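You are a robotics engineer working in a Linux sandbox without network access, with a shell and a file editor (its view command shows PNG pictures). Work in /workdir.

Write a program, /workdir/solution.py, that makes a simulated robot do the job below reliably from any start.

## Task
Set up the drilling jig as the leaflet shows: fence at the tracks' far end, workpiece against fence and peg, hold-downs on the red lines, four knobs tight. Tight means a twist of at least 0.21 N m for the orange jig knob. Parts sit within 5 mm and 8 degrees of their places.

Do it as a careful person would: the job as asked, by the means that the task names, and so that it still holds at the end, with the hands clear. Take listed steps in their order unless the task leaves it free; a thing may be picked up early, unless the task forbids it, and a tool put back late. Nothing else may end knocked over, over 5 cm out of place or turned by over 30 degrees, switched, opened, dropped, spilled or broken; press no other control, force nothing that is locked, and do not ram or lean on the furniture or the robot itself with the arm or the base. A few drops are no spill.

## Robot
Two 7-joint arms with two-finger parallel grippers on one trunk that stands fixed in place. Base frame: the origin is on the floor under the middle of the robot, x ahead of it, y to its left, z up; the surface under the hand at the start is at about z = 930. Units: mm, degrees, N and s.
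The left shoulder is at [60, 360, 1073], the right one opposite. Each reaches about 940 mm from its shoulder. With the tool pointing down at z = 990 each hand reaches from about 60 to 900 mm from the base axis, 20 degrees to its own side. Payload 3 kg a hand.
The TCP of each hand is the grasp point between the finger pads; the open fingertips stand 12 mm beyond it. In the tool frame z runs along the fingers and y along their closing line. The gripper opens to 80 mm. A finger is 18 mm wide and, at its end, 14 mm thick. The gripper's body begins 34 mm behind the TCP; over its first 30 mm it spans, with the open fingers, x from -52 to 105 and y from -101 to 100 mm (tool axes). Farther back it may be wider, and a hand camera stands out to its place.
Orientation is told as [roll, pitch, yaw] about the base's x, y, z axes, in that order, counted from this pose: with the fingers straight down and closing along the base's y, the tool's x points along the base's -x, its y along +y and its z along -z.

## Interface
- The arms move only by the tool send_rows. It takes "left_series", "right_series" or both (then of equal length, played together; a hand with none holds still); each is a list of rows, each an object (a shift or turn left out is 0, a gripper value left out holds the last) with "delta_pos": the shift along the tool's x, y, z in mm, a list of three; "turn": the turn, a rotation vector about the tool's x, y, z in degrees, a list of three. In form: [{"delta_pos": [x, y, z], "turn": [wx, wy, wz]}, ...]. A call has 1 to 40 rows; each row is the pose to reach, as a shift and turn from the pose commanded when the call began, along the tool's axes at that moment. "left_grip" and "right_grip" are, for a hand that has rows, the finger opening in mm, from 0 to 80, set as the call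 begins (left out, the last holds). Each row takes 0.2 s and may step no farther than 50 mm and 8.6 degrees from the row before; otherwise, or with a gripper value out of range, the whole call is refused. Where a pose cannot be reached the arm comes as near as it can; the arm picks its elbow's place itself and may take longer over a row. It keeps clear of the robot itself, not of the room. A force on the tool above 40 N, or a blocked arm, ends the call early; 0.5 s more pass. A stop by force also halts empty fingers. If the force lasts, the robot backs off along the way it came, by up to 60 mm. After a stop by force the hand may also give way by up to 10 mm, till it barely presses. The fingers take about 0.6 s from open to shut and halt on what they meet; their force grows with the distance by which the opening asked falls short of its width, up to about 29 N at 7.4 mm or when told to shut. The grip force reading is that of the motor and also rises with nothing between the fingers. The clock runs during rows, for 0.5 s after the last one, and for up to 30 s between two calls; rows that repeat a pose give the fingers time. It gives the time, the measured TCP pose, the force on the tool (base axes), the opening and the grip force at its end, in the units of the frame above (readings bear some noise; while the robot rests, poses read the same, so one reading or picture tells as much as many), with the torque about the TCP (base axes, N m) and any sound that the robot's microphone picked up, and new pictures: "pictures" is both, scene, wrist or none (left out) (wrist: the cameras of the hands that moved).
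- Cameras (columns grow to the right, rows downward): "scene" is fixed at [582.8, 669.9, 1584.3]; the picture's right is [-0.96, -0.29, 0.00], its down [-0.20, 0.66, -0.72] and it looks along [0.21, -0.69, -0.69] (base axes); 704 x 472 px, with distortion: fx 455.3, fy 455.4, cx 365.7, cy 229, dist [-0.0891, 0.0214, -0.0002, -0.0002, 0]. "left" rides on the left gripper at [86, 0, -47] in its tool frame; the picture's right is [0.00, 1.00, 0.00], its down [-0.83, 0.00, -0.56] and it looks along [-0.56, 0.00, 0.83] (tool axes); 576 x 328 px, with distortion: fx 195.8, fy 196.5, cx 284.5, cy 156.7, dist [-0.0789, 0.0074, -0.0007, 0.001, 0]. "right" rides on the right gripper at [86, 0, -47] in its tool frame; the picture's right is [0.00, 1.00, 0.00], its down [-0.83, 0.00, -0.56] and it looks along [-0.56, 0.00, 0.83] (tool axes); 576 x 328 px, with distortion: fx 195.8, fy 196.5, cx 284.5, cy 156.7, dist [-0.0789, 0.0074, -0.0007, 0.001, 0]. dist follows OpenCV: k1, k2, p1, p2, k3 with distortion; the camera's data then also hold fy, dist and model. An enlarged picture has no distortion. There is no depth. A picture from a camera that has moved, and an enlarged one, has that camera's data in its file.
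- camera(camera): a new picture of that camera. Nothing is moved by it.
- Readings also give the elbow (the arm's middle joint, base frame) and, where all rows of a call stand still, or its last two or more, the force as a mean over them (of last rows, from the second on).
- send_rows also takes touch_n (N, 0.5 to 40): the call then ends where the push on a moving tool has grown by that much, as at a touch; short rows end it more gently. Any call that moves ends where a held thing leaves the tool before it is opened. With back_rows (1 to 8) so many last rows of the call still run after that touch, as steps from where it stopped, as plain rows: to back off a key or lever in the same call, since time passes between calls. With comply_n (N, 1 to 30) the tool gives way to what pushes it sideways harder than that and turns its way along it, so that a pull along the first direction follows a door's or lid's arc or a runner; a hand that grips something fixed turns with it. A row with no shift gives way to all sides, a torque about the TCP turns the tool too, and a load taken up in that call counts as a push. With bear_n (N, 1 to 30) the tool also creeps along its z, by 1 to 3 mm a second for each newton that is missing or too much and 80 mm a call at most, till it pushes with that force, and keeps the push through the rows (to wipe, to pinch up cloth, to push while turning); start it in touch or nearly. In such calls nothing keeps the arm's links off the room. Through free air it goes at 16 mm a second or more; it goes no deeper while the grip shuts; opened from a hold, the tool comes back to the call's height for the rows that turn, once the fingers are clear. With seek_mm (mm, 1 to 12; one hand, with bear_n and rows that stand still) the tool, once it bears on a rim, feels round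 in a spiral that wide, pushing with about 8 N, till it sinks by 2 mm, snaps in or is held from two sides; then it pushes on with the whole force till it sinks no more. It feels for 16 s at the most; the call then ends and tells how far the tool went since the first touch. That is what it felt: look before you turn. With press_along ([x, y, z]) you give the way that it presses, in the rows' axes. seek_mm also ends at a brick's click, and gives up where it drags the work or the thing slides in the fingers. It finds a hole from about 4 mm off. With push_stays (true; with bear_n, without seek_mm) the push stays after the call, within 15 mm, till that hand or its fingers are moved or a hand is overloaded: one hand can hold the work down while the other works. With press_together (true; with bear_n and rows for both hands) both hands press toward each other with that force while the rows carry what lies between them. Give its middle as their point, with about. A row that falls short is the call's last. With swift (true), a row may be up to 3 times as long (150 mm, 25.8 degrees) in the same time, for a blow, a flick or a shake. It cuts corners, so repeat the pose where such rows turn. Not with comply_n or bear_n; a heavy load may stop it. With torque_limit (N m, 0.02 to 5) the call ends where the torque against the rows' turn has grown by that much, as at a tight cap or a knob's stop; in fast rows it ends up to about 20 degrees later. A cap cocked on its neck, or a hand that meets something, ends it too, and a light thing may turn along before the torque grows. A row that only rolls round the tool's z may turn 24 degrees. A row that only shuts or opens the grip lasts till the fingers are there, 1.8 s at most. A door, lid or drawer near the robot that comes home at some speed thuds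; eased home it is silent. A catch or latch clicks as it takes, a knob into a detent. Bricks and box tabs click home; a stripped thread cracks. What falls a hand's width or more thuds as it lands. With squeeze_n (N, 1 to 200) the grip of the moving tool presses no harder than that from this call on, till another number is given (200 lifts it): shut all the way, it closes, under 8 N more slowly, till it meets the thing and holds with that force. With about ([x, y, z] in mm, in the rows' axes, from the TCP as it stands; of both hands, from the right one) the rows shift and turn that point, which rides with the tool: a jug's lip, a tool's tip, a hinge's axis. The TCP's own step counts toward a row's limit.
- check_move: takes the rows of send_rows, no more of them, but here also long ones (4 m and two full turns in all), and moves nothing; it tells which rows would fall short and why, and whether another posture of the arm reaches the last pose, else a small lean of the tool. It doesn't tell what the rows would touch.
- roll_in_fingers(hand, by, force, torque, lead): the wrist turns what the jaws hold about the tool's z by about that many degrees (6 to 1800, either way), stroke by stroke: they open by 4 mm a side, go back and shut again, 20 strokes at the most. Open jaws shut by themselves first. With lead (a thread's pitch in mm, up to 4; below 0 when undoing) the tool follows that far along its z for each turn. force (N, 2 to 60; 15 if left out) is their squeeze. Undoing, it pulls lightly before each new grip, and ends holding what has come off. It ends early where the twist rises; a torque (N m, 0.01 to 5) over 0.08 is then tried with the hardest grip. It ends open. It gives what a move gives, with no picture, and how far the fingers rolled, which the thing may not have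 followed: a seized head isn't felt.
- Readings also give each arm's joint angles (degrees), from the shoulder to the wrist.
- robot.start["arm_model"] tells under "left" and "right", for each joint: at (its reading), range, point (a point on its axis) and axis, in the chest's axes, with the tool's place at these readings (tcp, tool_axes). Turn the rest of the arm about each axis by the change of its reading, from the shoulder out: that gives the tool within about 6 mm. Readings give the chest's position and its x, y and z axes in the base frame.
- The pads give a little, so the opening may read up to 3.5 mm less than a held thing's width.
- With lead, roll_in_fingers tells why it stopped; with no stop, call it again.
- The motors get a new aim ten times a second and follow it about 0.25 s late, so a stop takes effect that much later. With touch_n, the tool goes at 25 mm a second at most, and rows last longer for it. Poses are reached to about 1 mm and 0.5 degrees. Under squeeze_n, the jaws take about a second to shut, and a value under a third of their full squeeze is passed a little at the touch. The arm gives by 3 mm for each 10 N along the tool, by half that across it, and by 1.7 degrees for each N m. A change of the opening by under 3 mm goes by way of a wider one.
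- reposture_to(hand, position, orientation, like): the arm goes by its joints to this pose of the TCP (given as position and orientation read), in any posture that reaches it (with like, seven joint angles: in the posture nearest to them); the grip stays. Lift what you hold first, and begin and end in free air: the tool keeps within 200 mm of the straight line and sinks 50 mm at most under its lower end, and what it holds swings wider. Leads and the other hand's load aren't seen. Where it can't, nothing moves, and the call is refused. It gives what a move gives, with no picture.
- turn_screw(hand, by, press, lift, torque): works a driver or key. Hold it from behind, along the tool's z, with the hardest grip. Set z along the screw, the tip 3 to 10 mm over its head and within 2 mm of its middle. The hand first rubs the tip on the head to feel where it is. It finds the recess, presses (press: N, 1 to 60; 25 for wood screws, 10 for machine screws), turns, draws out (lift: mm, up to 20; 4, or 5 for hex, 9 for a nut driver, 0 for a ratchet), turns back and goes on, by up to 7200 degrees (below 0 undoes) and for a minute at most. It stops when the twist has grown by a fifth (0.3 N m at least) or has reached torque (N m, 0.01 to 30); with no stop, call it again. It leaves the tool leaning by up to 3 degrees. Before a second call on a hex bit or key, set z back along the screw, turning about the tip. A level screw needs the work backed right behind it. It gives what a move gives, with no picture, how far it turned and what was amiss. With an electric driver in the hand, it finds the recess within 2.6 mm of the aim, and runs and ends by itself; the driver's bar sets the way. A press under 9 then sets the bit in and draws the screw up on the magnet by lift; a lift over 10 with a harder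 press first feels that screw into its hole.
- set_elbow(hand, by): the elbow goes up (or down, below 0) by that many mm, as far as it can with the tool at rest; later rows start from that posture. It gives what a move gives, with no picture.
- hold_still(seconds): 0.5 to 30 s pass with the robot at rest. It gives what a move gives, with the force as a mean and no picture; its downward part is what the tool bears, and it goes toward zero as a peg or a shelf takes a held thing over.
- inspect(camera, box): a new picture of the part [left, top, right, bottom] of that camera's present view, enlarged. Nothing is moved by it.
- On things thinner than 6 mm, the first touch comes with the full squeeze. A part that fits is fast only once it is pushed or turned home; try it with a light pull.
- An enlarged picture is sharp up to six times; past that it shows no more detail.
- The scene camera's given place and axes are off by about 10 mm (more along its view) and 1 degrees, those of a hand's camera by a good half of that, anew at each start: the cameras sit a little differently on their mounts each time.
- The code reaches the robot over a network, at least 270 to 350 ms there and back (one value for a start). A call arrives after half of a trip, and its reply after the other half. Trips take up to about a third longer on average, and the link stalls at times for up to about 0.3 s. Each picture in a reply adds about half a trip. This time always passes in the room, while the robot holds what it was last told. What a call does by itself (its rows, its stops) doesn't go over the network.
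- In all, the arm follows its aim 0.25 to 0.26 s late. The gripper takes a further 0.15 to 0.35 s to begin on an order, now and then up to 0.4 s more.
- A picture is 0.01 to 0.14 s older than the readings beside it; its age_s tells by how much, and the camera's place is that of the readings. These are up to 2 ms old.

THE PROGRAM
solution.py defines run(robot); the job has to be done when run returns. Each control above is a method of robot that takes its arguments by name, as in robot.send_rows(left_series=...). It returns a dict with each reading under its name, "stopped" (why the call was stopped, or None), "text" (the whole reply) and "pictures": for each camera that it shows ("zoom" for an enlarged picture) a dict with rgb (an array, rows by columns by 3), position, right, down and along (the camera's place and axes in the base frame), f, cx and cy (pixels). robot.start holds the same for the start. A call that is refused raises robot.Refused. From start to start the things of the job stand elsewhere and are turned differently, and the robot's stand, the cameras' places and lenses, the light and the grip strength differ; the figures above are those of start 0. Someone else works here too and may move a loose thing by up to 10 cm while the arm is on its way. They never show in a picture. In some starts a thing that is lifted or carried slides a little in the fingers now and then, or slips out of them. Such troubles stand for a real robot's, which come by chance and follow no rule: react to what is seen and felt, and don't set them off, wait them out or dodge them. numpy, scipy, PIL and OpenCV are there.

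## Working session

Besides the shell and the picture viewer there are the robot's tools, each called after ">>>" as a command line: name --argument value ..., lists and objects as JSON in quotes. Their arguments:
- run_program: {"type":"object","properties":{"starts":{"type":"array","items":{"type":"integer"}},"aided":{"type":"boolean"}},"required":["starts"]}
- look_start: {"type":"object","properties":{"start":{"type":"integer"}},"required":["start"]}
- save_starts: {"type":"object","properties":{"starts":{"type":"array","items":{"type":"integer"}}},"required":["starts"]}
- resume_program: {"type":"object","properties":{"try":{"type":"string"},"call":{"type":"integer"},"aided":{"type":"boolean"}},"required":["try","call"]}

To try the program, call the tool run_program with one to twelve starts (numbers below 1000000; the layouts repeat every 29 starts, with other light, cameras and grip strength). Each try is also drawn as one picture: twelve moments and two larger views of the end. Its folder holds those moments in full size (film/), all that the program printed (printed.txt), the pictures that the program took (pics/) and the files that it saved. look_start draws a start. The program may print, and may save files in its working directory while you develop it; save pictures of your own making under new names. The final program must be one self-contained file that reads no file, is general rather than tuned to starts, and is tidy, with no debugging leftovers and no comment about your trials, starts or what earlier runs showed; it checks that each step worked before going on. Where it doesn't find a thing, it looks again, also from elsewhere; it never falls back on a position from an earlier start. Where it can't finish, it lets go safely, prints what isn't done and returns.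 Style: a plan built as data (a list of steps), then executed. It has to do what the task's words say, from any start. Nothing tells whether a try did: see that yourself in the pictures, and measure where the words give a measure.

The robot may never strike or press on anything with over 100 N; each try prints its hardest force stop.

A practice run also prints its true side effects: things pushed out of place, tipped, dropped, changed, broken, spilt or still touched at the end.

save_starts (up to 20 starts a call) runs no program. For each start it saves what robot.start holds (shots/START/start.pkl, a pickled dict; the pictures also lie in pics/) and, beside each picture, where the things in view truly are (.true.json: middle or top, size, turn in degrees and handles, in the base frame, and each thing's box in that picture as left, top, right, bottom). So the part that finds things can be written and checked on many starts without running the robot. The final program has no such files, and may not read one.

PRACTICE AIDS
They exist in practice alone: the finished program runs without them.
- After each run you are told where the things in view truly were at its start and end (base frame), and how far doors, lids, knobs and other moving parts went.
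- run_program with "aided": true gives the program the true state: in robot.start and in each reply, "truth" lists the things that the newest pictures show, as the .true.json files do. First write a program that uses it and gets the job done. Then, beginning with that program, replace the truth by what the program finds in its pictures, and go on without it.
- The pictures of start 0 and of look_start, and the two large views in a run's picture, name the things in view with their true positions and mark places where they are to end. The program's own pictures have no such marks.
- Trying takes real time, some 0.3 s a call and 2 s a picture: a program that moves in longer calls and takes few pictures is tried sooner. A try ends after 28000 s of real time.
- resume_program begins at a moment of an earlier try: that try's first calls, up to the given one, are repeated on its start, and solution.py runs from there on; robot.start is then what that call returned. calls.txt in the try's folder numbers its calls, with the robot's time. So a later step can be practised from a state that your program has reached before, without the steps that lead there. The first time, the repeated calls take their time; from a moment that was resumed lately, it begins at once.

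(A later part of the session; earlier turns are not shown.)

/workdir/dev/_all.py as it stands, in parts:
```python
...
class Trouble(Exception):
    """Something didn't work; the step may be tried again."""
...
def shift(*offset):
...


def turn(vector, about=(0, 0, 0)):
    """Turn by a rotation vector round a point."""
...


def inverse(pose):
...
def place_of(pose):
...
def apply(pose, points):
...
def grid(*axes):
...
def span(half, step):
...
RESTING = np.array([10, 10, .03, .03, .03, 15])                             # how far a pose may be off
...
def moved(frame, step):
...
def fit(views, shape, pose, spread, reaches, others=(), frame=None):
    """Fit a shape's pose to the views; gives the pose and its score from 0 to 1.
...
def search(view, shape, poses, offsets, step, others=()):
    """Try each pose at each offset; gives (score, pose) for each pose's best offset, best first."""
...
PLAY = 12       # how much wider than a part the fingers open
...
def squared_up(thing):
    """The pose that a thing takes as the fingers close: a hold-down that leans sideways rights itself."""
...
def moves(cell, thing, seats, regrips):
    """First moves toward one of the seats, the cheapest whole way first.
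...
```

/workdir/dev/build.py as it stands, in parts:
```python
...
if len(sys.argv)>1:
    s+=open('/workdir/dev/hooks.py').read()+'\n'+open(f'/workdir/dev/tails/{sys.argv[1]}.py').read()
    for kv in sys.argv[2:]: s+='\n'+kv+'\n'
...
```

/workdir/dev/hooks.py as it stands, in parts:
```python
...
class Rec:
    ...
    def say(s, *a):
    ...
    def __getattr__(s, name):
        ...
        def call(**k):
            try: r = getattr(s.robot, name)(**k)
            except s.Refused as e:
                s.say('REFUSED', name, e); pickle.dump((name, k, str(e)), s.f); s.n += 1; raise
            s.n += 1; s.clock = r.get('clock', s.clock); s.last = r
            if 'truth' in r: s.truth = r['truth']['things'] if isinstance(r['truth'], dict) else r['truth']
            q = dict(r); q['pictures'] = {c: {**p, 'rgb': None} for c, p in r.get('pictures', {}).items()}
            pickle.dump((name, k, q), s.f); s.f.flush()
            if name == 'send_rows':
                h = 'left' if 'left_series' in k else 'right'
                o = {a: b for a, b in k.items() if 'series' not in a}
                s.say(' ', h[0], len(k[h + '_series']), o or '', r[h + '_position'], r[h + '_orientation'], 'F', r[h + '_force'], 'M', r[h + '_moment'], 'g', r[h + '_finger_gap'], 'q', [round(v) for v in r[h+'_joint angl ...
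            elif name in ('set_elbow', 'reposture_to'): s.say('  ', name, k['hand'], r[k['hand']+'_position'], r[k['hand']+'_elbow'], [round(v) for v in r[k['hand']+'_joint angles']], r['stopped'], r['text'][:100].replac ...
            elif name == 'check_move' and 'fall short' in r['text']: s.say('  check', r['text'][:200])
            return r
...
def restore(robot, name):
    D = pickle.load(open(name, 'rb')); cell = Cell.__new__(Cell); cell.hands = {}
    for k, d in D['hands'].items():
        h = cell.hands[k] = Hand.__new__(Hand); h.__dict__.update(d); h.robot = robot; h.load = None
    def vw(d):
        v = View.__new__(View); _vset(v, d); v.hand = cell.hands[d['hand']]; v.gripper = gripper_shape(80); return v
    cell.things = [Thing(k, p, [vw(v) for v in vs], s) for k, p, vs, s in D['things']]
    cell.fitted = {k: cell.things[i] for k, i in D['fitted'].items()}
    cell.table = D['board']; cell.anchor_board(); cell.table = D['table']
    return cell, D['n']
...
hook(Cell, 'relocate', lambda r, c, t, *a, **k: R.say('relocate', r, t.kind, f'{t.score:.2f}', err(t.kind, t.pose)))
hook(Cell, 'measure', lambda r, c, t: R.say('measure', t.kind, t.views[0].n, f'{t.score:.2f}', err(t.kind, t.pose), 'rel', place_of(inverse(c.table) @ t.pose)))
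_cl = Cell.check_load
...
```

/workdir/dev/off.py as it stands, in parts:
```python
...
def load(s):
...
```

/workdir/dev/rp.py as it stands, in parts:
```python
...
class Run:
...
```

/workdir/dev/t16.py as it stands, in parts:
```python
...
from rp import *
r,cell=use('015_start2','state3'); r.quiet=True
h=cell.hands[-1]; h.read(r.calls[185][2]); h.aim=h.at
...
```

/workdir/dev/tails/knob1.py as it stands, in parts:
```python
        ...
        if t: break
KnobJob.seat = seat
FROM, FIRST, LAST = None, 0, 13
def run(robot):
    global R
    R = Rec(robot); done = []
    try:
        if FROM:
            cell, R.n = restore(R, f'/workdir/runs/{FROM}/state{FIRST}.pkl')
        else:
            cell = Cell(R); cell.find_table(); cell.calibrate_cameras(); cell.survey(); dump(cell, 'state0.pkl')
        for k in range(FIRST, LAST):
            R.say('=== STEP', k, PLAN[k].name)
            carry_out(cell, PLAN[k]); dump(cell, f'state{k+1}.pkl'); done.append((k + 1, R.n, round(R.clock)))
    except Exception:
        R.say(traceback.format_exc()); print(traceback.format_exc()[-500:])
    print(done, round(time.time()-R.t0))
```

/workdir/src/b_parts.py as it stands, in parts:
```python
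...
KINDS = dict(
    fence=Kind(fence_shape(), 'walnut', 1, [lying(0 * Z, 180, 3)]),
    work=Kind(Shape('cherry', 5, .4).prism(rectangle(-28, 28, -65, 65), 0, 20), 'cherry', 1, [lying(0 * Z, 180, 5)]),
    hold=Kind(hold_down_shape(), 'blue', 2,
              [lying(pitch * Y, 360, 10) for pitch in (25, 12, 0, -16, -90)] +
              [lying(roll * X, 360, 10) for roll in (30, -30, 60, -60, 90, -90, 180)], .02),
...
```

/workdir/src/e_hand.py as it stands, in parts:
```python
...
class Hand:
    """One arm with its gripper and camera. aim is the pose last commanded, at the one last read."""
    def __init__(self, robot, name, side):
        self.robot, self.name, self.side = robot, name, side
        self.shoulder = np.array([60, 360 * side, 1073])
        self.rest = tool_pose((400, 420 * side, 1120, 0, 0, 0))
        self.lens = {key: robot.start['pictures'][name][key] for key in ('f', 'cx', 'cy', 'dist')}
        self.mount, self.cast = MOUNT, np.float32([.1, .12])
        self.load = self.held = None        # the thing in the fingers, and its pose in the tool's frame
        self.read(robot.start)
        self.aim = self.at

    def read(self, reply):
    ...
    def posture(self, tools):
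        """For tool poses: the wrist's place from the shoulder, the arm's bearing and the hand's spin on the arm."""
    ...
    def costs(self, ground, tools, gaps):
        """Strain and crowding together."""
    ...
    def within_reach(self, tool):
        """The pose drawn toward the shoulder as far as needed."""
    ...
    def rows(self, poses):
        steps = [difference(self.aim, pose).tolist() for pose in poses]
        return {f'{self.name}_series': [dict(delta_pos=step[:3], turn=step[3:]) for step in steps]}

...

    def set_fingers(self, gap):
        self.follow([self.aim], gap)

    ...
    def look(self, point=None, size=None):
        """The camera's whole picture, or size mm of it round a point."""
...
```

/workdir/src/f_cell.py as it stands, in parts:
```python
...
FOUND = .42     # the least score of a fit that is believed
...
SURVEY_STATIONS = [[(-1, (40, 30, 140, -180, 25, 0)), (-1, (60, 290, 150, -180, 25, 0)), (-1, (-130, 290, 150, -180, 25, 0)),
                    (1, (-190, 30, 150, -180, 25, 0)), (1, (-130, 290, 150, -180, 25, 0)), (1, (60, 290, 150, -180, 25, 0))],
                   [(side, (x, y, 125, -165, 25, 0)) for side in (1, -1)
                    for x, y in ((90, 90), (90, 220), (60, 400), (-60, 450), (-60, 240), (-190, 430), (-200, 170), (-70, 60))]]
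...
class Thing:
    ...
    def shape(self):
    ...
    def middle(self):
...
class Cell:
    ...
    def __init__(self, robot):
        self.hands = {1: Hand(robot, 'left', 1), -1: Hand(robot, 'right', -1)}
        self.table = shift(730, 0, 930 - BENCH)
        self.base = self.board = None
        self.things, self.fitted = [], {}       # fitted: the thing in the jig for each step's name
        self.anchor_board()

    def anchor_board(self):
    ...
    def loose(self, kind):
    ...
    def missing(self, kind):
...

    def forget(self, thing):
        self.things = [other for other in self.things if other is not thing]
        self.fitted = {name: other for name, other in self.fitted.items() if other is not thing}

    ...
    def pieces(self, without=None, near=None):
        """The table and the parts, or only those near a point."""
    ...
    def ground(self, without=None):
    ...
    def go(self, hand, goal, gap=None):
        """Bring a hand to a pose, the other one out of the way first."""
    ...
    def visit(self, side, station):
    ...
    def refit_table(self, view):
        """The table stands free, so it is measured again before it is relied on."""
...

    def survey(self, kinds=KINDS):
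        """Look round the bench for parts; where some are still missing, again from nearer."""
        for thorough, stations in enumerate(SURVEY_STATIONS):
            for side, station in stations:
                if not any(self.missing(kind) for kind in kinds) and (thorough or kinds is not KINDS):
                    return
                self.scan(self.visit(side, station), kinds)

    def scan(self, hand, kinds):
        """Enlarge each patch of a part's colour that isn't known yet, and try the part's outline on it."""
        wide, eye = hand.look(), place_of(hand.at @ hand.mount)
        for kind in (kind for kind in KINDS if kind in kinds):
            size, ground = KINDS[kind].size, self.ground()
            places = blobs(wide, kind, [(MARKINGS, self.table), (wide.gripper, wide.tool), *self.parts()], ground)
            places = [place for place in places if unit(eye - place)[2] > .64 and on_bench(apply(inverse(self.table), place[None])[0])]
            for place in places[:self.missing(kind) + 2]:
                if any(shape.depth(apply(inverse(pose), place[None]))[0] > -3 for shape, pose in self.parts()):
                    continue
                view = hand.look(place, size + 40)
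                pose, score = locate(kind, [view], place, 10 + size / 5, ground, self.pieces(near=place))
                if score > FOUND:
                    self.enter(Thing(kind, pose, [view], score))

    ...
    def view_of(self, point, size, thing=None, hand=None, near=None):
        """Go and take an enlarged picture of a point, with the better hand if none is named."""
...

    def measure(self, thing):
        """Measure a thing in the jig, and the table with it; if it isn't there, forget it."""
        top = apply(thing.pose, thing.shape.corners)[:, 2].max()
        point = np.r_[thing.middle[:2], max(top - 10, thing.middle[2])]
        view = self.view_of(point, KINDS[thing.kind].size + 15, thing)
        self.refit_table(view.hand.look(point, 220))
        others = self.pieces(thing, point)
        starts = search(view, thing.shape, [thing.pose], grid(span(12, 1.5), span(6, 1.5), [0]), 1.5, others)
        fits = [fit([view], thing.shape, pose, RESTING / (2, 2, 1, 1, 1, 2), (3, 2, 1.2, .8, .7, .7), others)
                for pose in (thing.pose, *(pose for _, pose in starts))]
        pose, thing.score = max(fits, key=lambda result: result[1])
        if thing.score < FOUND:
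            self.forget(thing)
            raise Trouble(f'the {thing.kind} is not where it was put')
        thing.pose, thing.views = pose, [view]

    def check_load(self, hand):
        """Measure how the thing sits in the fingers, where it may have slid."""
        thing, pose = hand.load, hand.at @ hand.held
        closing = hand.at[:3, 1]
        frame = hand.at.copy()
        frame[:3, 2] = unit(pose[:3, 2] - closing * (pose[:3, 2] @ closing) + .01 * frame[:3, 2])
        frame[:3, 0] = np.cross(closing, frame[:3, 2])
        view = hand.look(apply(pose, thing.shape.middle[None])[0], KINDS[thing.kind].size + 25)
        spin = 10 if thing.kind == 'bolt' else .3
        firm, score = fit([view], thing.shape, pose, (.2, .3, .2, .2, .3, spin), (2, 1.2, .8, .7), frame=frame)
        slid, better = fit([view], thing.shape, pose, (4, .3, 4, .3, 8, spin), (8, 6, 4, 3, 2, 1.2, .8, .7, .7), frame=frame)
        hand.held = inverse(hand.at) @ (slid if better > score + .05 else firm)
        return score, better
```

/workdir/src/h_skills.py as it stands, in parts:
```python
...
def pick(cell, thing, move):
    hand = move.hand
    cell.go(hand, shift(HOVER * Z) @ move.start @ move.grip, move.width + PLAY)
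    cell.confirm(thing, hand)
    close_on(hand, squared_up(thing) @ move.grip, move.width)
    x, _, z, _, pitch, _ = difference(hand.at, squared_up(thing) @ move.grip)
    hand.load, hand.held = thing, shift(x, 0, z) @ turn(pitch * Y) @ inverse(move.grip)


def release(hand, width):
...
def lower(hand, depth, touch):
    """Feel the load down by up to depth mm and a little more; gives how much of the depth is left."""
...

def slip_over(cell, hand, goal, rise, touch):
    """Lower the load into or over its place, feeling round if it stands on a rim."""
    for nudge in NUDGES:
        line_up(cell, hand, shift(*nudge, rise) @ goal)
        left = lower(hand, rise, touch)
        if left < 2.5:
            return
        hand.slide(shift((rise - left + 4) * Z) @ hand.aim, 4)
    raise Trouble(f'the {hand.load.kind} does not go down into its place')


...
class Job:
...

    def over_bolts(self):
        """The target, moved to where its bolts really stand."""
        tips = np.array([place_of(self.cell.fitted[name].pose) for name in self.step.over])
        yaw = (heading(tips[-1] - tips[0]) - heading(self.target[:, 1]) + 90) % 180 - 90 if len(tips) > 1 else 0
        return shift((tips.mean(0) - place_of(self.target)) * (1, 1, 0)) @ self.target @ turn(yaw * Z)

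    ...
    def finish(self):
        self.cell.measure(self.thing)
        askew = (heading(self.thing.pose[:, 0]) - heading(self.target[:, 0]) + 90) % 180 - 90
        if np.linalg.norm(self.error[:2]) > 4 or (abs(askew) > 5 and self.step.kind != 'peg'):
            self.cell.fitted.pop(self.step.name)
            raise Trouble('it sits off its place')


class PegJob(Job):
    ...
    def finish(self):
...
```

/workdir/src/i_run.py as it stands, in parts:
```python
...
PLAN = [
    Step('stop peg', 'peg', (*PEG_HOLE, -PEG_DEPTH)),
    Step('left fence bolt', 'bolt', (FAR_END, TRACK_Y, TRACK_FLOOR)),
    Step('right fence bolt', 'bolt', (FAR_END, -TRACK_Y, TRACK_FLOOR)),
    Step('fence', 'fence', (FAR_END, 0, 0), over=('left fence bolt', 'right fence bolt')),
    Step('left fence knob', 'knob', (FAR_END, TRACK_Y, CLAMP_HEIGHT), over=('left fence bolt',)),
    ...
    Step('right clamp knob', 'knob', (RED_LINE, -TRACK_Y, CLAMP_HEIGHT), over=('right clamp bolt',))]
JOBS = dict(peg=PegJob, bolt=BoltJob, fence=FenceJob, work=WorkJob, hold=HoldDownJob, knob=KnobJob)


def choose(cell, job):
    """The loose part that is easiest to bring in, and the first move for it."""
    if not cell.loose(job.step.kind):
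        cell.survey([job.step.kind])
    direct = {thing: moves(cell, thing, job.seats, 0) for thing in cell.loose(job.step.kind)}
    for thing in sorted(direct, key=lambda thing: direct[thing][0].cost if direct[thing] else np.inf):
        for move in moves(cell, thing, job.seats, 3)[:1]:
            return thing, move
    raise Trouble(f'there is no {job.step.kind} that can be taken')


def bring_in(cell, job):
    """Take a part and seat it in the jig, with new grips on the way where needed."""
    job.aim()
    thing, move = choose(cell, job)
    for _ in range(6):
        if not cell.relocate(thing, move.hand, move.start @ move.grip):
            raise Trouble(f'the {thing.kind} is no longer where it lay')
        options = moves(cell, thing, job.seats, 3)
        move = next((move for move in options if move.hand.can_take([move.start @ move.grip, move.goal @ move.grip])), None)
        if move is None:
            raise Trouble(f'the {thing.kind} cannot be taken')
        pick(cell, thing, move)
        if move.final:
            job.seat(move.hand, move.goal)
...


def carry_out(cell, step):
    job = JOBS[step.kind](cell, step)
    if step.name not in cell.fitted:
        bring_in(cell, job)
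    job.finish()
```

>>> run_program --starts '[2]' --aided true

```text
start 2: the program ran to its end; ended at 134 s after 79 calls; force stops 0; side effects: none; picture: runs/016_start2/film.png
truly, at the start (base frame, mm): stop peg middle [850.0, 257.0, 964.0], turned -126.0 degrees; walnut jig fence middle [760.0, 157.0, 958.0], turned 179.0 degrees; cherry workpiece middle [655.0, -269.0, 952.0], turned 0.0 degrees; hold-down arm middle [534.0, -337.0, 943.0], turned 166.0 degrees; hold-down arm middle [840.0, -376.0, 949.0], turned 92.0 degrees; track bolt middle [842.0, 218.0, 967.0], turned 16.0 degrees; track bolt middle [556.0, 330.0, 955.0], turned 60.0 degrees; track bolt middle [519.0, 91.0, 955.0], turned -96.0 degrees; track bolt middle [761.0, 307.0, 967.0], turned -146.0 degrees; orange jig knob middle [615.0, -345.0, 953.0], turned -180.0 degrees; orange jig knob middle [550.0, -452.0, 941.0], turned -124.0 degrees; orange jig knob middle [754.0, -385.0, 953.0], turned -144.0 degrees; orange jig knob middle [683.0, -505.0, 941.0], turned -80.0 degrees; drill table middle [710.0, -60.0, 960.0], turned -90.0 degrees; jig parts board middle [740.0, -60.0, 946.0], turned -90.0 degrees
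truly, at the end (base frame, mm): stop peg middle [853.0, 311.0, 950.0], turned -116.0 degrees; walnut jig fence middle [760.0, 157.0, 958.0], turned 179.0 degrees; cherry workpiece middle [655.0, -269.0, 952.0], turned 0.0 degrees; hold-down arm middle [534.0, -337.0, 943.0], turned 166.0 degrees; hold-down arm middle [840.0, -376.0, 949.0], turned 92.0 degrees; track bolt middle [842.0, 218.0, 967.0], turned 16.0 degrees; track bolt middle [556.0, 330.0, 955.0], turned 60.0 degrees; track bolt middle [519.0, 91.0, 955.0], turned -96.0 degrees; track bolt middle [761.0, 307.0, 967.0], turned -146.0 degrees; orange jig knob middle [615.0, -345.0, 953.0], turned 180.0 degrees; orange jig knob middle [550.0, -452.0, 941.0], turned -124.0 degrees; orange jig knob middle [754.0, -385.0, 953.0], turned -144.0 degrees; orange jig knob middle [683.0, -505.0, 941.0], turned -80.0 degrees; jig parts board middle [740.0, -60.0, 946.0], turned -90.0 degrees; drill table middle [710.0, -60.0, 960.0], turned -90.0 degrees; leaflet middle [1051.0, -97.0, 1063.0], turned -89.0 degrees
, in line_up
    cell.go(hand, hand.within_reach(above))
    ~~~~~~~^^^^^^^^^^^^^^^^^^^^^^^^^^^^^^^^
  File "solution.py", line 948, in go
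    hand.travel(ground, goal, gap)
    ~~~~~~~~~~~^^^^^^^^^^^^^^^^^^^
  File "solution.py", line 855, in travel
    self.follow(up + across + down, gap)
    ~~~~~~~~~~~^^^^^^^^^^^^^^^^^^^^^^^^^
  File "solution.py", line 803, in follow
    raise Trouble(f'the {self.load.kind} slipped out of the fingers')
<run_path>.Trouble: the peg slipped out of the fingers

[] 153
```

```bash
cd /workdir && cat > dev/lg.sh <<'E'
#!/bin/bash
# lg.sh RUN 'from pattern' [lines] [width]
sed -n "/$2/,\$p" /workdir/runs/$1/log.txt | sed 's/ M \[[^]]*\]//; s/ q \[[^]]*\]//; s/left_grip/g/; s/right_grip/g/; s/ (left hand)//; s/ (right hand)//; s/ true yaw / ty /' | grep -v "^\[[0-9]* [0-9]*s\]   [lr] 1  \[" | cut -c1-${4:-190} | head -${3:-60}
E
chmod +x dev/lg.sh; dev/lg.sh 016_start2 "=== STEP 0" 16; grep set_elbow runs/016_start2/log.txt | cut -c1-250; cd dev; python3 - <<'E'
import rp
from rp import *
for n,k in (('016_start2',79),('015_start3',81),('015_start2',79)):
    r=Run(n); c=r.calls[k]; h=Hand(r,'left',1); h.read(r.calls[k-1][2])
    print(n,[np.round(place_of(moved(h.at,np.r_[x['delta_pos'],x['turn']]))).astype(int).tolist() for x in c[1]['left_series']], c[2]['text'][:300].replace('\n',' '), c[2].get('sound'), r.calls[k-1][2]['left_grip_force'])
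E
```

```text
[68 105s] === STEP 0 stop peg
[69 110s]   l 9 {'g': 80.0} [734.4, 15.3, 1044.1] [-0.1, 15.0, -179.9] F [0.5, -0.8, -0.6] g 79.9  
[70 110s] refit 70 [709.7 -60.5 960.1] yaw 0.1 tilt 0.1 ERR [-0.3 -0.5  0.1] ty -90.0 tilt 0
[71 117s]   l 10 {'g': 80.0} [832.9, 239.4, 1029.8] [0.0, 14.8, -129.8] F [-0.3, -0.3, 0.2] g 79.9  
[72 117s] locate peg [72] 0.58 [849.5 257.4 964.4] yaw 2.9 tilt 0.0 ERR [-0.5  0.4  0.4] ty -126.0 tilt 0
[72 117s] locate peg [72, 67] 0.52 [849.7 257.5 964.4] yaw -3.0 tilt 0.0 ERR [-0.3  0.5  0.4] ty -126.0 tilt 0
[72 117s] relocate True peg 0.58 [849.7 257.5 964.4] yaw -3.0 tilt 0.0 ERR [-0.3  0.5  0.4] ty -126.0 tilt 0
[73 117s] PICK peg left cost 0.7 lean 10>10 final True tcp [-0.45 -0.26 38.95]
[74 125s]   l 23 {'g': 28.0} [849.1, 257.3, 1010.4] [0.1, -10.1, 27.0] F [-0.2, -0.5, -0.2] g 27.5  
[75 125s] confirm peg [850.  257.1 964.4] yaw -0.4 tilt 0.0 ERR [0.  0.1 0.4] ty -126.0 tilt 0
[76 128s]   l 8 {'touch_n': 5} [848.8, 255.9, 981.0] [0.1, -10.0, 29.5] F [0.1, -0.2, 0.2] g 27.5  
[78 131s]   l 1 {'g': 0.0} [850.2, 257.4, 980.5] [0.1, -10.1, 29.5] F [-0.1, -0.2, 0.5] g 15.0  
[79 134s]   l 14  [801.6, 128.8, 1026.6] [-0.2, -8.6, -1.8] F [-0.4, 0.9, -0.6] g 0.3 stopped in row 11: the held thing left the tool 
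[79 134s] TROUBLE the peg slipped out of the fingers
[79 134s] Traceback (most recent call last):
  File "solution.py", line 1695, in run
[56 88s]    set_elbow right [398.2, -419.7, 1120.7] [-61.2, -286.7, 1369.0] [-24, -40, 12, 147, 8, 72, -17] None clock: 87.8 left_position: [399.6, 421.4, 1120.0] left_orientation: [0.1, 0.0, 0.0] left_force: [0.5
016_start2 [[850, 257, 995], [850, 257, 1010], [850, 257, 1025], [850, 257, 1040], [840, 230, 1040], [830, 203, 1040], [819, 176, 1040], [809, 149, 1028], [799, 122, 1028], [789, 94, 1028], [778, 67, 1028], [768, 40, 1028], [758, 13, 1028], [758, 13, 1028]] clock: 134.0 left_position: [801.6, 128.8, 1026.6] left_orientation: [-0.2, -8.6, -1.8] left_force: [-0.4, 0.9, -0.6] left_moment: [-0.03, -0.02, 0.01] left_finger_gap: 0.3 left_grip_force: 22.6 left_joint angles: [34.0, 43.4, -25.3, 66.7, 16.8, 65.1, 8.4] left_elbow: [304.1, 237.4, 1251.9] right_po None 28.4
015_start3 [[810, 436, 995], [810, 436, 1008], [804, 406, 1008], [798, 375, 1008], [792, 345, 1024], [787, 315, 1024], [781, 284, 1028], [775, 254, 1028], [769, 224, 1028], [764, 193, 1028], [758, 163, 1028], [758, 163, 1028]] clock: 127.2 left_position: [769.8, 215.1, 1025.9] left_orientation: [0.1, 0.0, -54.8] left_force: [-0.9, -0.5, 0.5] left_moment: [0.07, -0.04, 0.0] left_finger_gap: 0.0 left_grip_force: 27.8 left_joint angles: [34.2, 38.7, -32.5, 74.9, 20.7, 72.1, -53.6] left_elbow: [293.1, 252.3, 1275.9] right_pos None 35.9
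015_start2 [[850, 257, 996], [850, 257, 1011], [850, 257, 1026], [850, 257, 1041], [839, 227, 1041], [827, 196, 1041], [816, 166, 1029], [804, 135, 1029], [793, 105, 1029], [781, 74, 1029], [770, 44, 1029], [758, 14, 1029], [758, 14, 1028]] clock: 132.2 left_position: [757.6, 13.4, 1026.5] left_orientation: [0.1, -9.7, -30.0] left_force: [-0.2, 0.3, 1.0] left_moment: [-0.01, 0.0, 0.01] left_finger_gap: 14.8 left_grip_force: 29.2 left_joint angles: [38.6, 41.7, -18.7, 68.1, 14.7, 62.6, -10.3] left_elbow: [286.4, 211.6, 1257.6] right_pos None 28.8
```

```bash
cd /workdir && python3 - <<'E'
p='src/f_cell.py'; s=open(p).read()
old=s[s.index("    def survey(self"):s.index("    def scan(")]
s=s.replace(old,'''    def survey(self, kinds=KINDS, near=None):
        """Look round the bench for parts, first near a point; where some are still missing, again from closer."""
        for thorough, stations in enumerate(SURVEY_STATIONS):
            if near is not None:
                x, y, _ = apply(inverse(self.table), near[None])[0]
                stations = sorted(stations, key=lambda s: np.hypot(s[1][0] + 40 - x, s[0] * s[1][1] - y))
            for side, station in stations:
                if not any(self.missing(kind) for kind in kinds) and (thorough or near is not None):
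                    return
                self.scan(self.visit(side, station), kinds)

''')
old=s[s.index("    def measure(self"):s.index("    def check_load")]
s=s.replace(old,'''    def measure(self, thing):
        """Measure a thing in the jig, and the table with it, from a second side if need be; False if it isn't there."""
        top = apply(thing.pose, thing.shape.corners)[:, 2].max()
        point, near = np.r_[thing.middle[:2], max(top - 10, thing.middle[2])], None
        for _ in range(2):
            view = self.view_of(point, KINDS[thing.kind].size + 15, thing, near=near)
            self.refit_table(view.hand.look(point, 220))
            others = self.pieces(thing, point)
            starts = search(view, thing.shape, [thing.pose], grid(span(12, 1.5), span(6, 1.5), [0]), 1.5, others)
            fits = [fit([view], thing.shape, pose, RESTING / (2, 2, 1, 1, 1, 2), (3, 2, 1.2, .8, .7, .7), others)
                    for pose in (thing.pose, *(pose for _, pose in starts))]
            pose, thing.score = max(fits, key=lambda result: result[1])
            if thing.score > FOUND:
                thing.pose, thing.views = pose, [view]
                return True
            near = turn(150 * Z, place_of(view.tool)) @ view.tool
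        return False

''')
open(p,'w').write(s)

p='src/h_skills.py'; s=open(p).read()
s=s.replace("self.cell.measure(self.thing)","self.check()")
s=s.replace('''    def over_bolts(self):''','''    def check(self):
        if not self.cell.measure(self.thing):
            self.cell.forget(self.thing)
            raise Trouble('it is not where it was put')

    def over_bolts(self):''')
s=s.replace('''    hand.load, hand.held = thing, shift(x''','''    hand.source = hand.at
    hand.load, hand.held = thing, shift(x''')
s=s.replace('''def slip_over(''','''def put_back(cell, hand):
    """Set the load down where it was taken from."""
    tool = squared_up(hand.load) @ inverse(hand.held)
    if not np.isfinite(hand.costs(cell.ground(), tool[None], hand.gap + PLAY)[0]):
        tool = hand.source
    cell.go(hand, hand.within_reach(shift(15 * Z) @ tool))
    lower(hand, 13, 2.5)
    release(hand, hand.gap)


def slip_over(''')
open(p,'w').write(s)

p='src/e_hand.py'; s=open(p).read()
s=s.replace("        self.read(robot.start)\n","        self.source = None                  # the tool's pose when it took that thing\n        self.read(robot.start)\n")
s=s.replace('''    def set_fingers(''','''    def straighten(self):
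        """At the resting place, take the arm's plainest posture."""
        self.read(self.robot.reposture_to(hand=self.name, position=place_of(self.rest).tolist(), orientation=[0, 0, 0],
                                          like=[5 * self.side, -39, 0, 147, 0, 72, 5 * self.side]))
        self.aim = self.at

    def set_fingers(''')
open(p,'w').write(s)

p='src/i_run.py'; s=open(p).read()
old=s[s.index("def choose("):s.index("def bring_in")]
s=s.replace(old,'''def choose(cell, job):
    """The loose part to bring in and the first move for it: one that lies on the table, else the easiest."""
    def rank(thing):
        direct = moves(cell, thing, job.seats, 0)
        return not cell.on_table(thing), direct[0].cost if direct else np.inf

    for thing in sorted(cell.loose(job.step.kind), key=rank):
        for move in moves(cell, thing, job.seats, 3)[:1]:
            return thing, move
    raise Trouble(f'there is no {job.step.kind} that can be taken')


''')
s=s[:s.index("def carry_out(")]+'''def carry_out(cell, step):
    job = JOBS[step.kind](cell, step)
    if step.name not in cell.fitted:
        bring_in(cell, job)
    job.finish()


def empty_hands(cell):
    for hand in cell.hands.values():
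        if hand.load and hand.gap > 3:
            try:
                put_back(cell, hand)
            except Trouble as trouble:
                print(f'putting back: {trouble}')
        if hand.load:
            hand.load.pose = shift((place_of(hand.source) + place_of(hand.at)) / 2)
            cell.forget(hand.load)
            hand.load = None


def recover(cell):
    """Empty the hands and look for what has gone missing."""
    empty_hands(cell)
    cell.survey([kind for kind in KINDS if cell.missing(kind)], cell.last_lost)


def persist(cell, name, action):
    """Do something till it works."""
    for attempt in range(ATTEMPTS):
        try:
            if attempt:
                recover(cell)
            return action()
        except Trouble as trouble:
            print(f'{name}: {trouble}')
    raise Trouble(f'{name} failed {ATTEMPTS} times')
'''
s=s.replace("JOBS = dict(","ATTEMPTS = 8\nJOBS = dict(")
open(p,'w').write(s)

p='src/f_cell.py'; s=open(p).read()
s=s.replace('''    def forget(self, thing):
''','''    def on_table(self, thing):
        return (abs(apply(inverse(self.table), thing.middle[None])[0, :2]) < (125, 155)).all()

    def forget(self, thing):
        self.last_lost = thing.middle
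''')
s=s.replace("        self.base = self.board = None\n","        self.base = self.board = self.last_lost = None\n")
open(p,'w').write(s)

p='dev/hooks.py'; s=open(p).read()
s=s.replace("cell.table = D['board']; cell.anchor_board()","cell.last_lost = None; cell.table = D['board']; cell.anchor_board()")
s=s.replace("R.say('measure', t.kind, t.views[0].n,","R.say('measure', r, t.kind, t.views and t.views[0].n,")
open(p,'w').write(s)
for p in ('dev/tails/steps.py','dev/tails/knob1.py'):
    s=open(p).read()
    s=s.replace("carry_out(cell, PLAN[k]);","persist(cell, PLAN[k].name, lambda: carry_out(cell, PLAN[k]));")
    s=s.replace("KnobJob.seat = seat","KnobJob.seat = seat\nKnobJob.finish = lambda s: None")
    s=s.replace("print(traceback.format_exc()[-500:])","print(traceback.format_exc()[-250:])")
    open(p,'w').write(s)
E
python3 dev/build.py knob1 "LAST=5"
```

```text
1766 lines
```

>>> run_program --starts '[2,3]' --aided true

```text
start 2: the program ran to its end; ended at 1638 s after 806 calls; force stops 1, the hardest at 45 N; side effects: jig table was pushed out of place; picture: runs/017_start2/film.png
truly, at the start (base frame, mm): stop peg middle [850.0, 257.0, 964.0], turned -126.0 degrees; walnut jig fence middle [760.0, 157.0, 958.0], turned 179.0 degrees; cherry workpiece middle [655.0, -269.0, 952.0], turned 0.0 degrees; hold-down arm middle [534.0, -337.0, 943.0], turned 166.0 degrees; hold-down arm middle [840.0, -376.0, 949.0], turned 92.0 degrees; track bolt middle [842.0, 218.0, 967.0], turned 16.0 degrees; track bolt middle [556.0, 330.0, 955.0], turned 60.0 degrees; track bolt middle [519.0, 91.0, 955.0], turned -96.0 degrees; track bolt middle [761.0, 307.0, 967.0], turned -146.0 degrees; orange jig knob middle [615.0, -345.0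, 953.0], turned -180.0 degrees; orange jig knob middle [550.0, -452.0, 941.0], turned -124.0 degrees; orange jig knob middle [754.0, -385.0, 953.0], turned -144.0 degrees; orange jig knob middle [683.0, -505.0, 941.0], turned -80.0 degrees; drill table middle [710.0, -60.0, 960.0], turned -90.0 degrees; jig parts board middle [740.0, -60.0, 946.0], turned -90.0 degrees
truly, at the end (base frame, mm): stop peg middle [656.0, -52.0, 980.0], turned -137.0 degrees; walnut jig fence middle [702.0, -119.0, 994.0], turned -81.0 degrees; cherry workpiece middle [647.0, -308.0, 952.0], turned 8.0 degrees; hold-down arm middle [533.0, -339.0, 943.0], turned 164.0 degrees; hold-down arm middle [840.0, -379.0, 949.0], turned 92.0 degrees; track bolt middle [841.0, 215.0, 967.0], turned 16.0 degrees; track bolt middle [718.0, -218.0, 992.0], turned 98.0 degrees; track bolt middle [686.0, -21.0, 993.0], turned -85.0 degrees; track bolt middle [759.0, 304.0, 967.0], turned -146.0 degrees; orange jig knob middle [615.0, -357.0, 953.0], turned 169.0 degrees; orange jig knob middle [550.0, -452.0, 941.0], turned -124.0 degrees; orange jig knob middle [686.0, -21.0, 1021.0], turned 152.0 degrees; orange jig knob middle [683.0, -505.0, 941.0], turned -80.0 degrees; jig parts board middle [739.0, -63.0, 946.0], turned -90.0 degrees; drill table middle [619.0, -132.0, 960.0], turned -82.0 degrees; leaflet middle [1051.0, -97.0, 1063.0], turned -89.0 degrees
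left fence knob: the left hand did not get there: stopped in row 4 (left hand): the torque grew by the amount asked; the commanded pose is now the measured one
putting back: the left hand did not get there: stopped in row 10 (left hand): the force on the tool passed its limit at 45 N (the readings are from after the stop); the commanded pose is now the measured one
left fence knob: the table is not where it was
left fence knob: the table is not where it was
left fence knob: the table is not where it was
left fence knob: the table is not where it was
left fence knob: the table is not where it was
left fence knob: the table is not where it was
left fence knob: the table is not where it was
ppend((k + 1, R.n, round(R.clock)))
    ~~~~~~~^^^^^^^^^^^^^^^^^^^^^^^^^^^^^^^^^^^^^^^^^^^^^^^^^^^^^^
  File "solution.py", line 1634, in persist
    raise Trouble(f'{name} failed {ATTEMPTS} times')
<run_path>.Trouble: left fence knob failed 8 times

[(1, 88, 146), (2, 120, 225), (3, 153, 309), (4, 215, 411)] 1678

start 3: the program ran to its end; ended at 224 s after 129 calls; force stops 0; side effects: none; picture: runs/017_start3/film.png
truly, at the start (base frame, mm): stop peg middle [810.0, 436.0, 964.0], turned 169.0 degrees; walnut jig fence middle [715.0, 297.0, 958.0], turned 0.0 degrees; cherry workpiece middle [655.0, -119.0, 952.0], turned 0.0 degrees; hold-down arm middle [610.0, -332.0, 937.0], turned -124.0 degrees; hold-down arm middle [835.0, -267.0, 949.0], turned 142.0 degrees; track bolt middle [672.0, 346.0, 967.0], turned 78.0 degrees; track bolt middle [779.0, 493.0, 955.0], turned -111.0 degrees; track bolt middle [730.0, 512.0, 955.0], turned -46.0 degrees; track bolt middle [579.0, 398.0, 967.0], turned -51.0 degrees; orange jig knob middle [534.0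, -200.0, 945.0], turned -70.0 degrees; orange jig knob middle [537.0, -311.0, 941.0], turned 17.0 degrees; orange jig knob middle [690.0, -195.0, 953.0], turned -180.0 degrees; orange jig knob middle [703.0, -332.0, 941.0], turned -57.0 degrees; drill table middle [710.0, 90.0, 960.0], turned -90.0 degrees; jig parts board middle [740.0, 90.0, 946.0], turned -90.0 degrees; long cardboard box middle [740.0, -630.0, 1030.0], turned -178.0 degrees
truly, at the end (base frame, mm): stop peg middle [758.0, 164.0, 980.0], turned 143.0 degrees; walnut jig fence middle [715.0, 297.0, 958.0], turned 0.0 degrees; cherry workpiece middle [655.0, -119.0, 952.0], turned 0.0 degrees; hold-down arm middle [610.0, -332.0, 937.0], turned -124.0 degrees; hold-down arm middle [835.0, -267.0, 949.0], turned 142.0 degrees; track bolt middle [672.0, 346.0, 967.0], turned 78.0 degrees; track bolt middle [779.0, 493.0, 955.0], turned -111.0 degrees; track bolt middle [620.0, 190.0, 992.0], turned -91.0 degrees; track bolt middle [579.0, 398.0, 967.0], turned -51.0 degrees; orange jig knob middle [534.0, -200.0, 945.0], turned -70.0 degrees; orange jig knob middle [537.0, -311.0, 941.0], turned 17.0 degrees; orange jig knob middle [690.0, -195.0, 953.0], turned -180.0 degrees; orange jig knob middle [703.0, -332.0, 941.0], turned -57.0 degrees; drill table middle [710.0, 90.0, 960.0], turned -90.0 degrees; jig parts board middle [740.0, 90.0, 946.0], turned -90.0 degrees; end chest top drawer middle [514.0, -530.0, 785.0], slid to 0.0 (shut 0.0, open 420.0)
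truly, parts that move: end chest top drawer slides from 0 (shut) to 420 (open) mm: 0 at the start, 0 to 0 on the way, 0 at the end
left fence bolt: the left hand did not get there: None
left fence bolt: the left hand did not get there: None
left fence bolt: the left hand did not get there: None
left fence bolt: the left hand did not get there: None
left fence bolt: the left hand did not get there: None
left fence bolt: the left hand did not get there: None
left fence bolt: the left hand did not get there: None
left fence bolt: the left hand did not get there: None
ppend((k + 1, R.n, round(R.clock)))
    ~~~~~~~^^^^^^^^^^^^^^^^^^^^^^^^^^^^^^^^^^^^^^^^^^^^^^^^^^^^^^
  File "solution.py", line 1634, in persist
    raise Trouble(f'{name} failed {ATTEMPTS} times')
<run_path>.Trouble: left fence bolt failed 8 times

[(1, 92, 148)] 252
```

```bash
cd /workdir; grep -n "" runs/017_start3/log.txt | sed -n '/measure True bolt/,$p' | cut -c1-220 | head -12; echo; dev/lg.sh 017_start2 "=== STEP 3" 200 | grep -v "refit\|locate \|confirm" | sed -n '1,/=== STEP 4/p' | cut -c1-170
```

```text
96:[112 188s] measure True bolt 111 0.72 [619.8 190.2 993.8] yaw 2.8 tilt 0.1 ERR [-0.2  0.2  1.8] true yaw -90.0 tilt 0 rel [-90.4  100.22  -8.01]
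97:[112 188s] PUSH bolt [1. 0. 0.] 175.9
98:[113 194s]   l 11 {'left_grip': 0.0} [599.2, 187.0, 1028.6] [-0.5, -11.6, -0.2] F [0.9, -4.1, 32.4] M [0.16, -0.35, -0.2] g 0.0 q [27, 1, -8, 127, -4, 41, 21]  
99:[113 194s] TROUBLE the left hand did not get there: None
100:[114 197s]   l 6 {'left_grip': 80.0} [645.5, 195.9, 1043.3] [0.4, 16.8, 0.1] F [0.4, 0.7, 0.1] M [-0.04, -0.02, 0.01] g 80.3 q [22, 22, -8, 90, 7, 84, 12]  
101:[114 197s] TROUBLE the left hand did not get there: None
102:[115 198s]   l 3 {'left_grip': 80.0} [646.2, 191.6, 1063.2] [-0.2, 15.0, -0.1] F [0.1, 0.0, -0.3] M [-0.01, -0.03, -0.03] g 80.3 q [22, 21, -8, 90, 7, 84, 12]  
103:[117 198s] refit 117 [709.6  90.4 959.9] yaw 0.0 tilt 0.0 ERR [-0.4  0.4 -0.1] true yaw -90.0 tilt 0
104:[117 198s] measure True bolt 116 0.68 [619.6 190.5 993.8] yaw 2.7 tilt 0.1 ERR [-0.4  0.5  1.8] true yaw -90.0 tilt 0 rel [-89.96 100.24  -8.01]
105:[117 198s] PUSH bolt [1. 0. 0.] 175.5
106:[118 203s]   l 6 {'left_grip': 0.0} [597.3, 189.3, 1029.2] [-0.4, -11.9, 0.1] F [-2.7, 2.4, 36.6] M [-0.04, -0.19, -0.01] g 0.0 q [26, 0, -8, 128, -5, 40, 22]  
107:[118 203s] TROUBLE the left hand did not get there: None

[153 309s] === STEP 3 fence
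[154 316s]   r 23 {'g': 80.0} [760.6, 60.2, 1068.6] [0.2, 30.0, 150.2] F [-0.5, 0.5, -1.1] g 79.8  
[156 316s] measure True bolt 155 0.48 [794.1  39.7 991.8] yaw 0.4 tilt 0.3 ERR [-0.9 -0.3 -0.2] ty -90.0 tilt 0 rel [ 84.15 100.25 -10.12]
[157 320s]   r 8 {'g': 80.0} [776.4, -147.4, 1077.0] [0.0, 15.0, 150.0] F [0.0, -0.1, 0.2] g 79.8  
[158 322s]    set_elbow right [776.5, -147.4, 1076.6] [288.6, -298.2, 1300.1] [12, 32, 10, 76, -18, 64, -124] None clock: 322.1 left_position: [399.2, 420.3, 1118.8] left
[160 322s] measure True bolt 159 0.70 [ 794.3 -158.7  991.3] yaw 177.5 tilt 0.1 ERR [-0.7  1.3 -0.7] ty 90.0 tilt 0 rel [ 84.38 -99.15 -10.72]
[161 327s]   r 11 {'g': 80.0} [721.9, 154.3, 1053.9] [-0.1, 29.9, 178.7] F [-0.5, 0.2, 0.9] g 79.8  
[165 327s] PICK fence right cost 7.8 lean 20>20 final True tcp [ 0.   42.39 28.58]
[166 337s]   r 27 {'g': 62.0} [717.2, 156.0, 999.8] [0.3, -20.0, -1.5] F [0.2, 0.0, -0.9] g 62.0  
[168 340s]   r 8 {'touch_n': 5} [716.6, 156.4, 970.4] [0.2, -20.0, -1.4] F [0.0, 0.3, 0.2] g 62.0  
[170 343s]   r 1 {'g': 0.0} [717.0, 157.2, 971.0] [-0.3, -19.7, -1.2] F [-0.1, -0.8, 0.3] g 49.8  
[171 348s]   r 16  [794.8, -101.4, 1058.4] [0.2, -19.3, 89.8] F [0.8, 0.3, -2.9] g 49.8  
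[171 348s] load before fence [ 794.9  -59.2 1045.1] yaw 179.9 tilt 0.4 ERR [-0.1 -0.2  0.1] ty -90.0 tilt 1
[172 348s] load fence [0.44 0.53] slid [ 0.08  1.    0.75  0.08 -0.08 -0.01] [ 794.8  -60.2 1045.9] yaw 179.9 tilt 0.5 ERR [-0.2 -1.2  0.9] ty -90.0 tilt 1
[173 350s]   r 3  [795.4, -99.6, 1050.1] [0.2, -19.3, 89.8] F [0.5, 0.2, -3.0] g 49.8  
[177 355s]   r 40 {'touch_n': 2.5} [794.2, -99.9, 1045.7] [0.1, -19.8, 90.4] F [1.1, -1.1, -2.0] g 49.8 stopped in row 6: TOUCH 
[177 355s] lower left 39.4
[178 356s]   r 2  [793.8, -99.9, 1052.8] [0.1, -19.8, 90.4] F [0.8, 0.6, -4.3] g 49.8  
[178 356s] load before fence [ 793.4  -58.6 1040.6] yaw -179.6 tilt 0.2 ERR [ 0.4 -1.6  0.6] ty -90.0 tilt 0
[179 356s] load fence [0.53 0.53] slid [ 0.05  0.01 -0.02  0.03 -0.03  0.  ] [ 793.4  -58.6 1040.6] yaw -179.6 tilt 0.2 ERR [ 0.4 -1.6  0.6] ty -90.0 tilt 0
[180 358s]   r 2  [794.0, -100.4, 1049.1] [0.0, -19.6, 89.9] F [-0.1, 0.3, -3.1] g 49.8  
[184 364s]   r 40 {'touch_n': 2.5} [794.9, -100.9, 1042.1] [-0.3, -20.2, 90.6] F [0.2, 0.9, -3.1] g 49.8 stopped in row 9: TOUCH 
[184 364s] lower left 35.4
[185 366s]   r 3  [793.9, -101.0, 1054.0] [-0.3, -19.9, 90.1] F [-0.2, 0.1, -3.6] g 49.8  
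[185 366s] load before fence [ 793.9  -59.7 1041.9] yaw 180.0 tilt 0.2 ERR [-0.1 -1.7 -0.1] ty -90.0 tilt 1
[186 366s] load fence [0.15 0.53] slid [-0.04 -0.8   0.76 -1.1   0.07  0.08] [ 793.9  -59.2 1042.6] yaw -179.9 tilt 1.2 ERR [-0.1 -1.2  0.6] ty -90.0 tilt 1
[187 368s]   r 2  [794.6, -101.2, 1048.4] [0.3, -18.5, 89.9] F [0.0, -0.7, -3.2] g 49.8  
[191 373s]   r 40 {'touch_n': 2.5} [796.6, -99.4, 1045.9] [0.0, -18.7, 90.0] F [-0.6, 0.4, -2.0] g 49.8 stopped in row 5: TOUCH 
[191 373s] lower left 39.4
[192 374s]   r 2  [796.2, -99.8, 1053.1] [0.0, -18.7, 90.0] F [0.5, 0.2, -2.9] g 49.8  
[192 374s] load before fence [ 796.1  -58.2 1040.9] yaw -179.9 tilt 0.0 ERR [ 0.1 -1.2  0.9] ty -90.0 tilt 0
[193 374s] load fence [0.53 0.54] slid [ 0.04  0.    0.01  0.   -0.    0.05] [ 796.1  -58.2 1040.9] yaw -179.9 tilt 0.0 ERR [ 0.1 -1.2  0.9] ty -90.0 tilt 0
[194 376s]   r 2  [792.8, -99.7, 1049.6] [-0.1, -18.7, 90.0] F [-0.2, -0.3, -2.7] g 49.8  
[197 381s]   r 40 {'touch_n': 2.5} [792.9, -101.8, 1043.2] [0.0, -18.8, 90.3] F [-0.4, 0.6, -4.2] g 49.8 stopped in row 7: TOUCH 
[197 381s] lower left 37.5
[198 382s]   r 3  [792.7, -100.6, 1052.1] [0.0, -18.7, 90.3] F [-0.7, 0.4, -3.4] g 49.8  
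[198 382s] load before fence [ 792.4  -59.  1039.9] yaw -179.6 tilt 0.0 ERR [-0.6 -1.  -0.1] ty -90.0 tilt 1
[199 382s] load fence [0.31 0.56] slid [-0.04 -0.62  0.82 -1.13  0.03 -0.03] [ 792.4  -58.7 1040.7] yaw -179.6 tilt 1.1 ERR [-0.6 -0.7  0.7] ty -90.0 tilt 1
[200 384s]   r 2  [794.0, -98.3, 1048.6] [0.3, -17.3, 90.2] F [-0.9, 0.3, -3.0] g 49.8  
[204 390s]   r 40 {'touch_n': 2.5} [794.3, -99.7, 1045.8] [0.4, -17.5, 89.7] F [0.6, -0.3, -2.4] g 49.8 stopped in row 6: TOUCH 
[204 390s] lower left 39.1
[205 391s]   r 2  [794.4, -99.2, 1053.2] [0.4, -17.4, 89.7] F [0.2, 0.1, -3.3] g 49.8  
[205 391s] load before fence [ 794.4  -57.6 1040.9] yaw 179.9 tilt 0.4 ERR [ 0.4 -0.6  0.9] ty -90.0 tilt 0
[206 391s] load fence [0.56 0.56] slid [-0.02 -0.01  0.01 -0.01  0.01 -0.02] [ 794.4  -57.6 1040.9] yaw 179.9 tilt 0.4 ERR [ 0.4 -0.6  0.9] ty -90.0 tilt 0
[207 393s]   r 2  [794.1, -101.0, 1048.1] [-0.1, -17.3, 90.3] F [-0.5, 0.5, -3.4] g 49.8  
[209 403s]   r 40 {'touch_n': 2.5} [794.5, -102.8, 1009.7] [0.0, -17.6, 90.3] F [-0.2, 0.1, -2.3] g 49.8  
[210 405s]   r 6 {'touch_n': 2.5} [794.2, -101.9, 1007.1] [0.0, -17.6, 90.3] F [-0.3, 0.1, -2.0] g 49.8 stopped in row 4: TOUCH 
[210 405s] lower left 0.8
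[211 406s]   r 1 {'g': 62.0} [794.2, -101.9, 1007.1] [0.0, -17.6, 90.3] F [-0.4, 0.0, -0.2] g 62.0  
[211 406s] released
[212 408s]   r 2  [794.2, -101.9, 1029.8] [0.0, -17.6, 90.2] F [0.5, 0.4, 1.0] g 62.0  
[213 411s]   r 10 {'g': 80.0} [781.9, -54.8, 1096.0] [-0.1, 14.8, 150.2] F [-0.7, 0.5, -0.6] g 80.1  
[215 411s] measure True fence 214 0.59 [794.4 -59.4 994.9] yaw -179.5 tilt 0.0 ERR [ 0.4 -0.4  0.9] ty -90.0 tilt 0 rel [84.6   1.08  0.92]
[215 411s] === STEP 4 left fence knob
```

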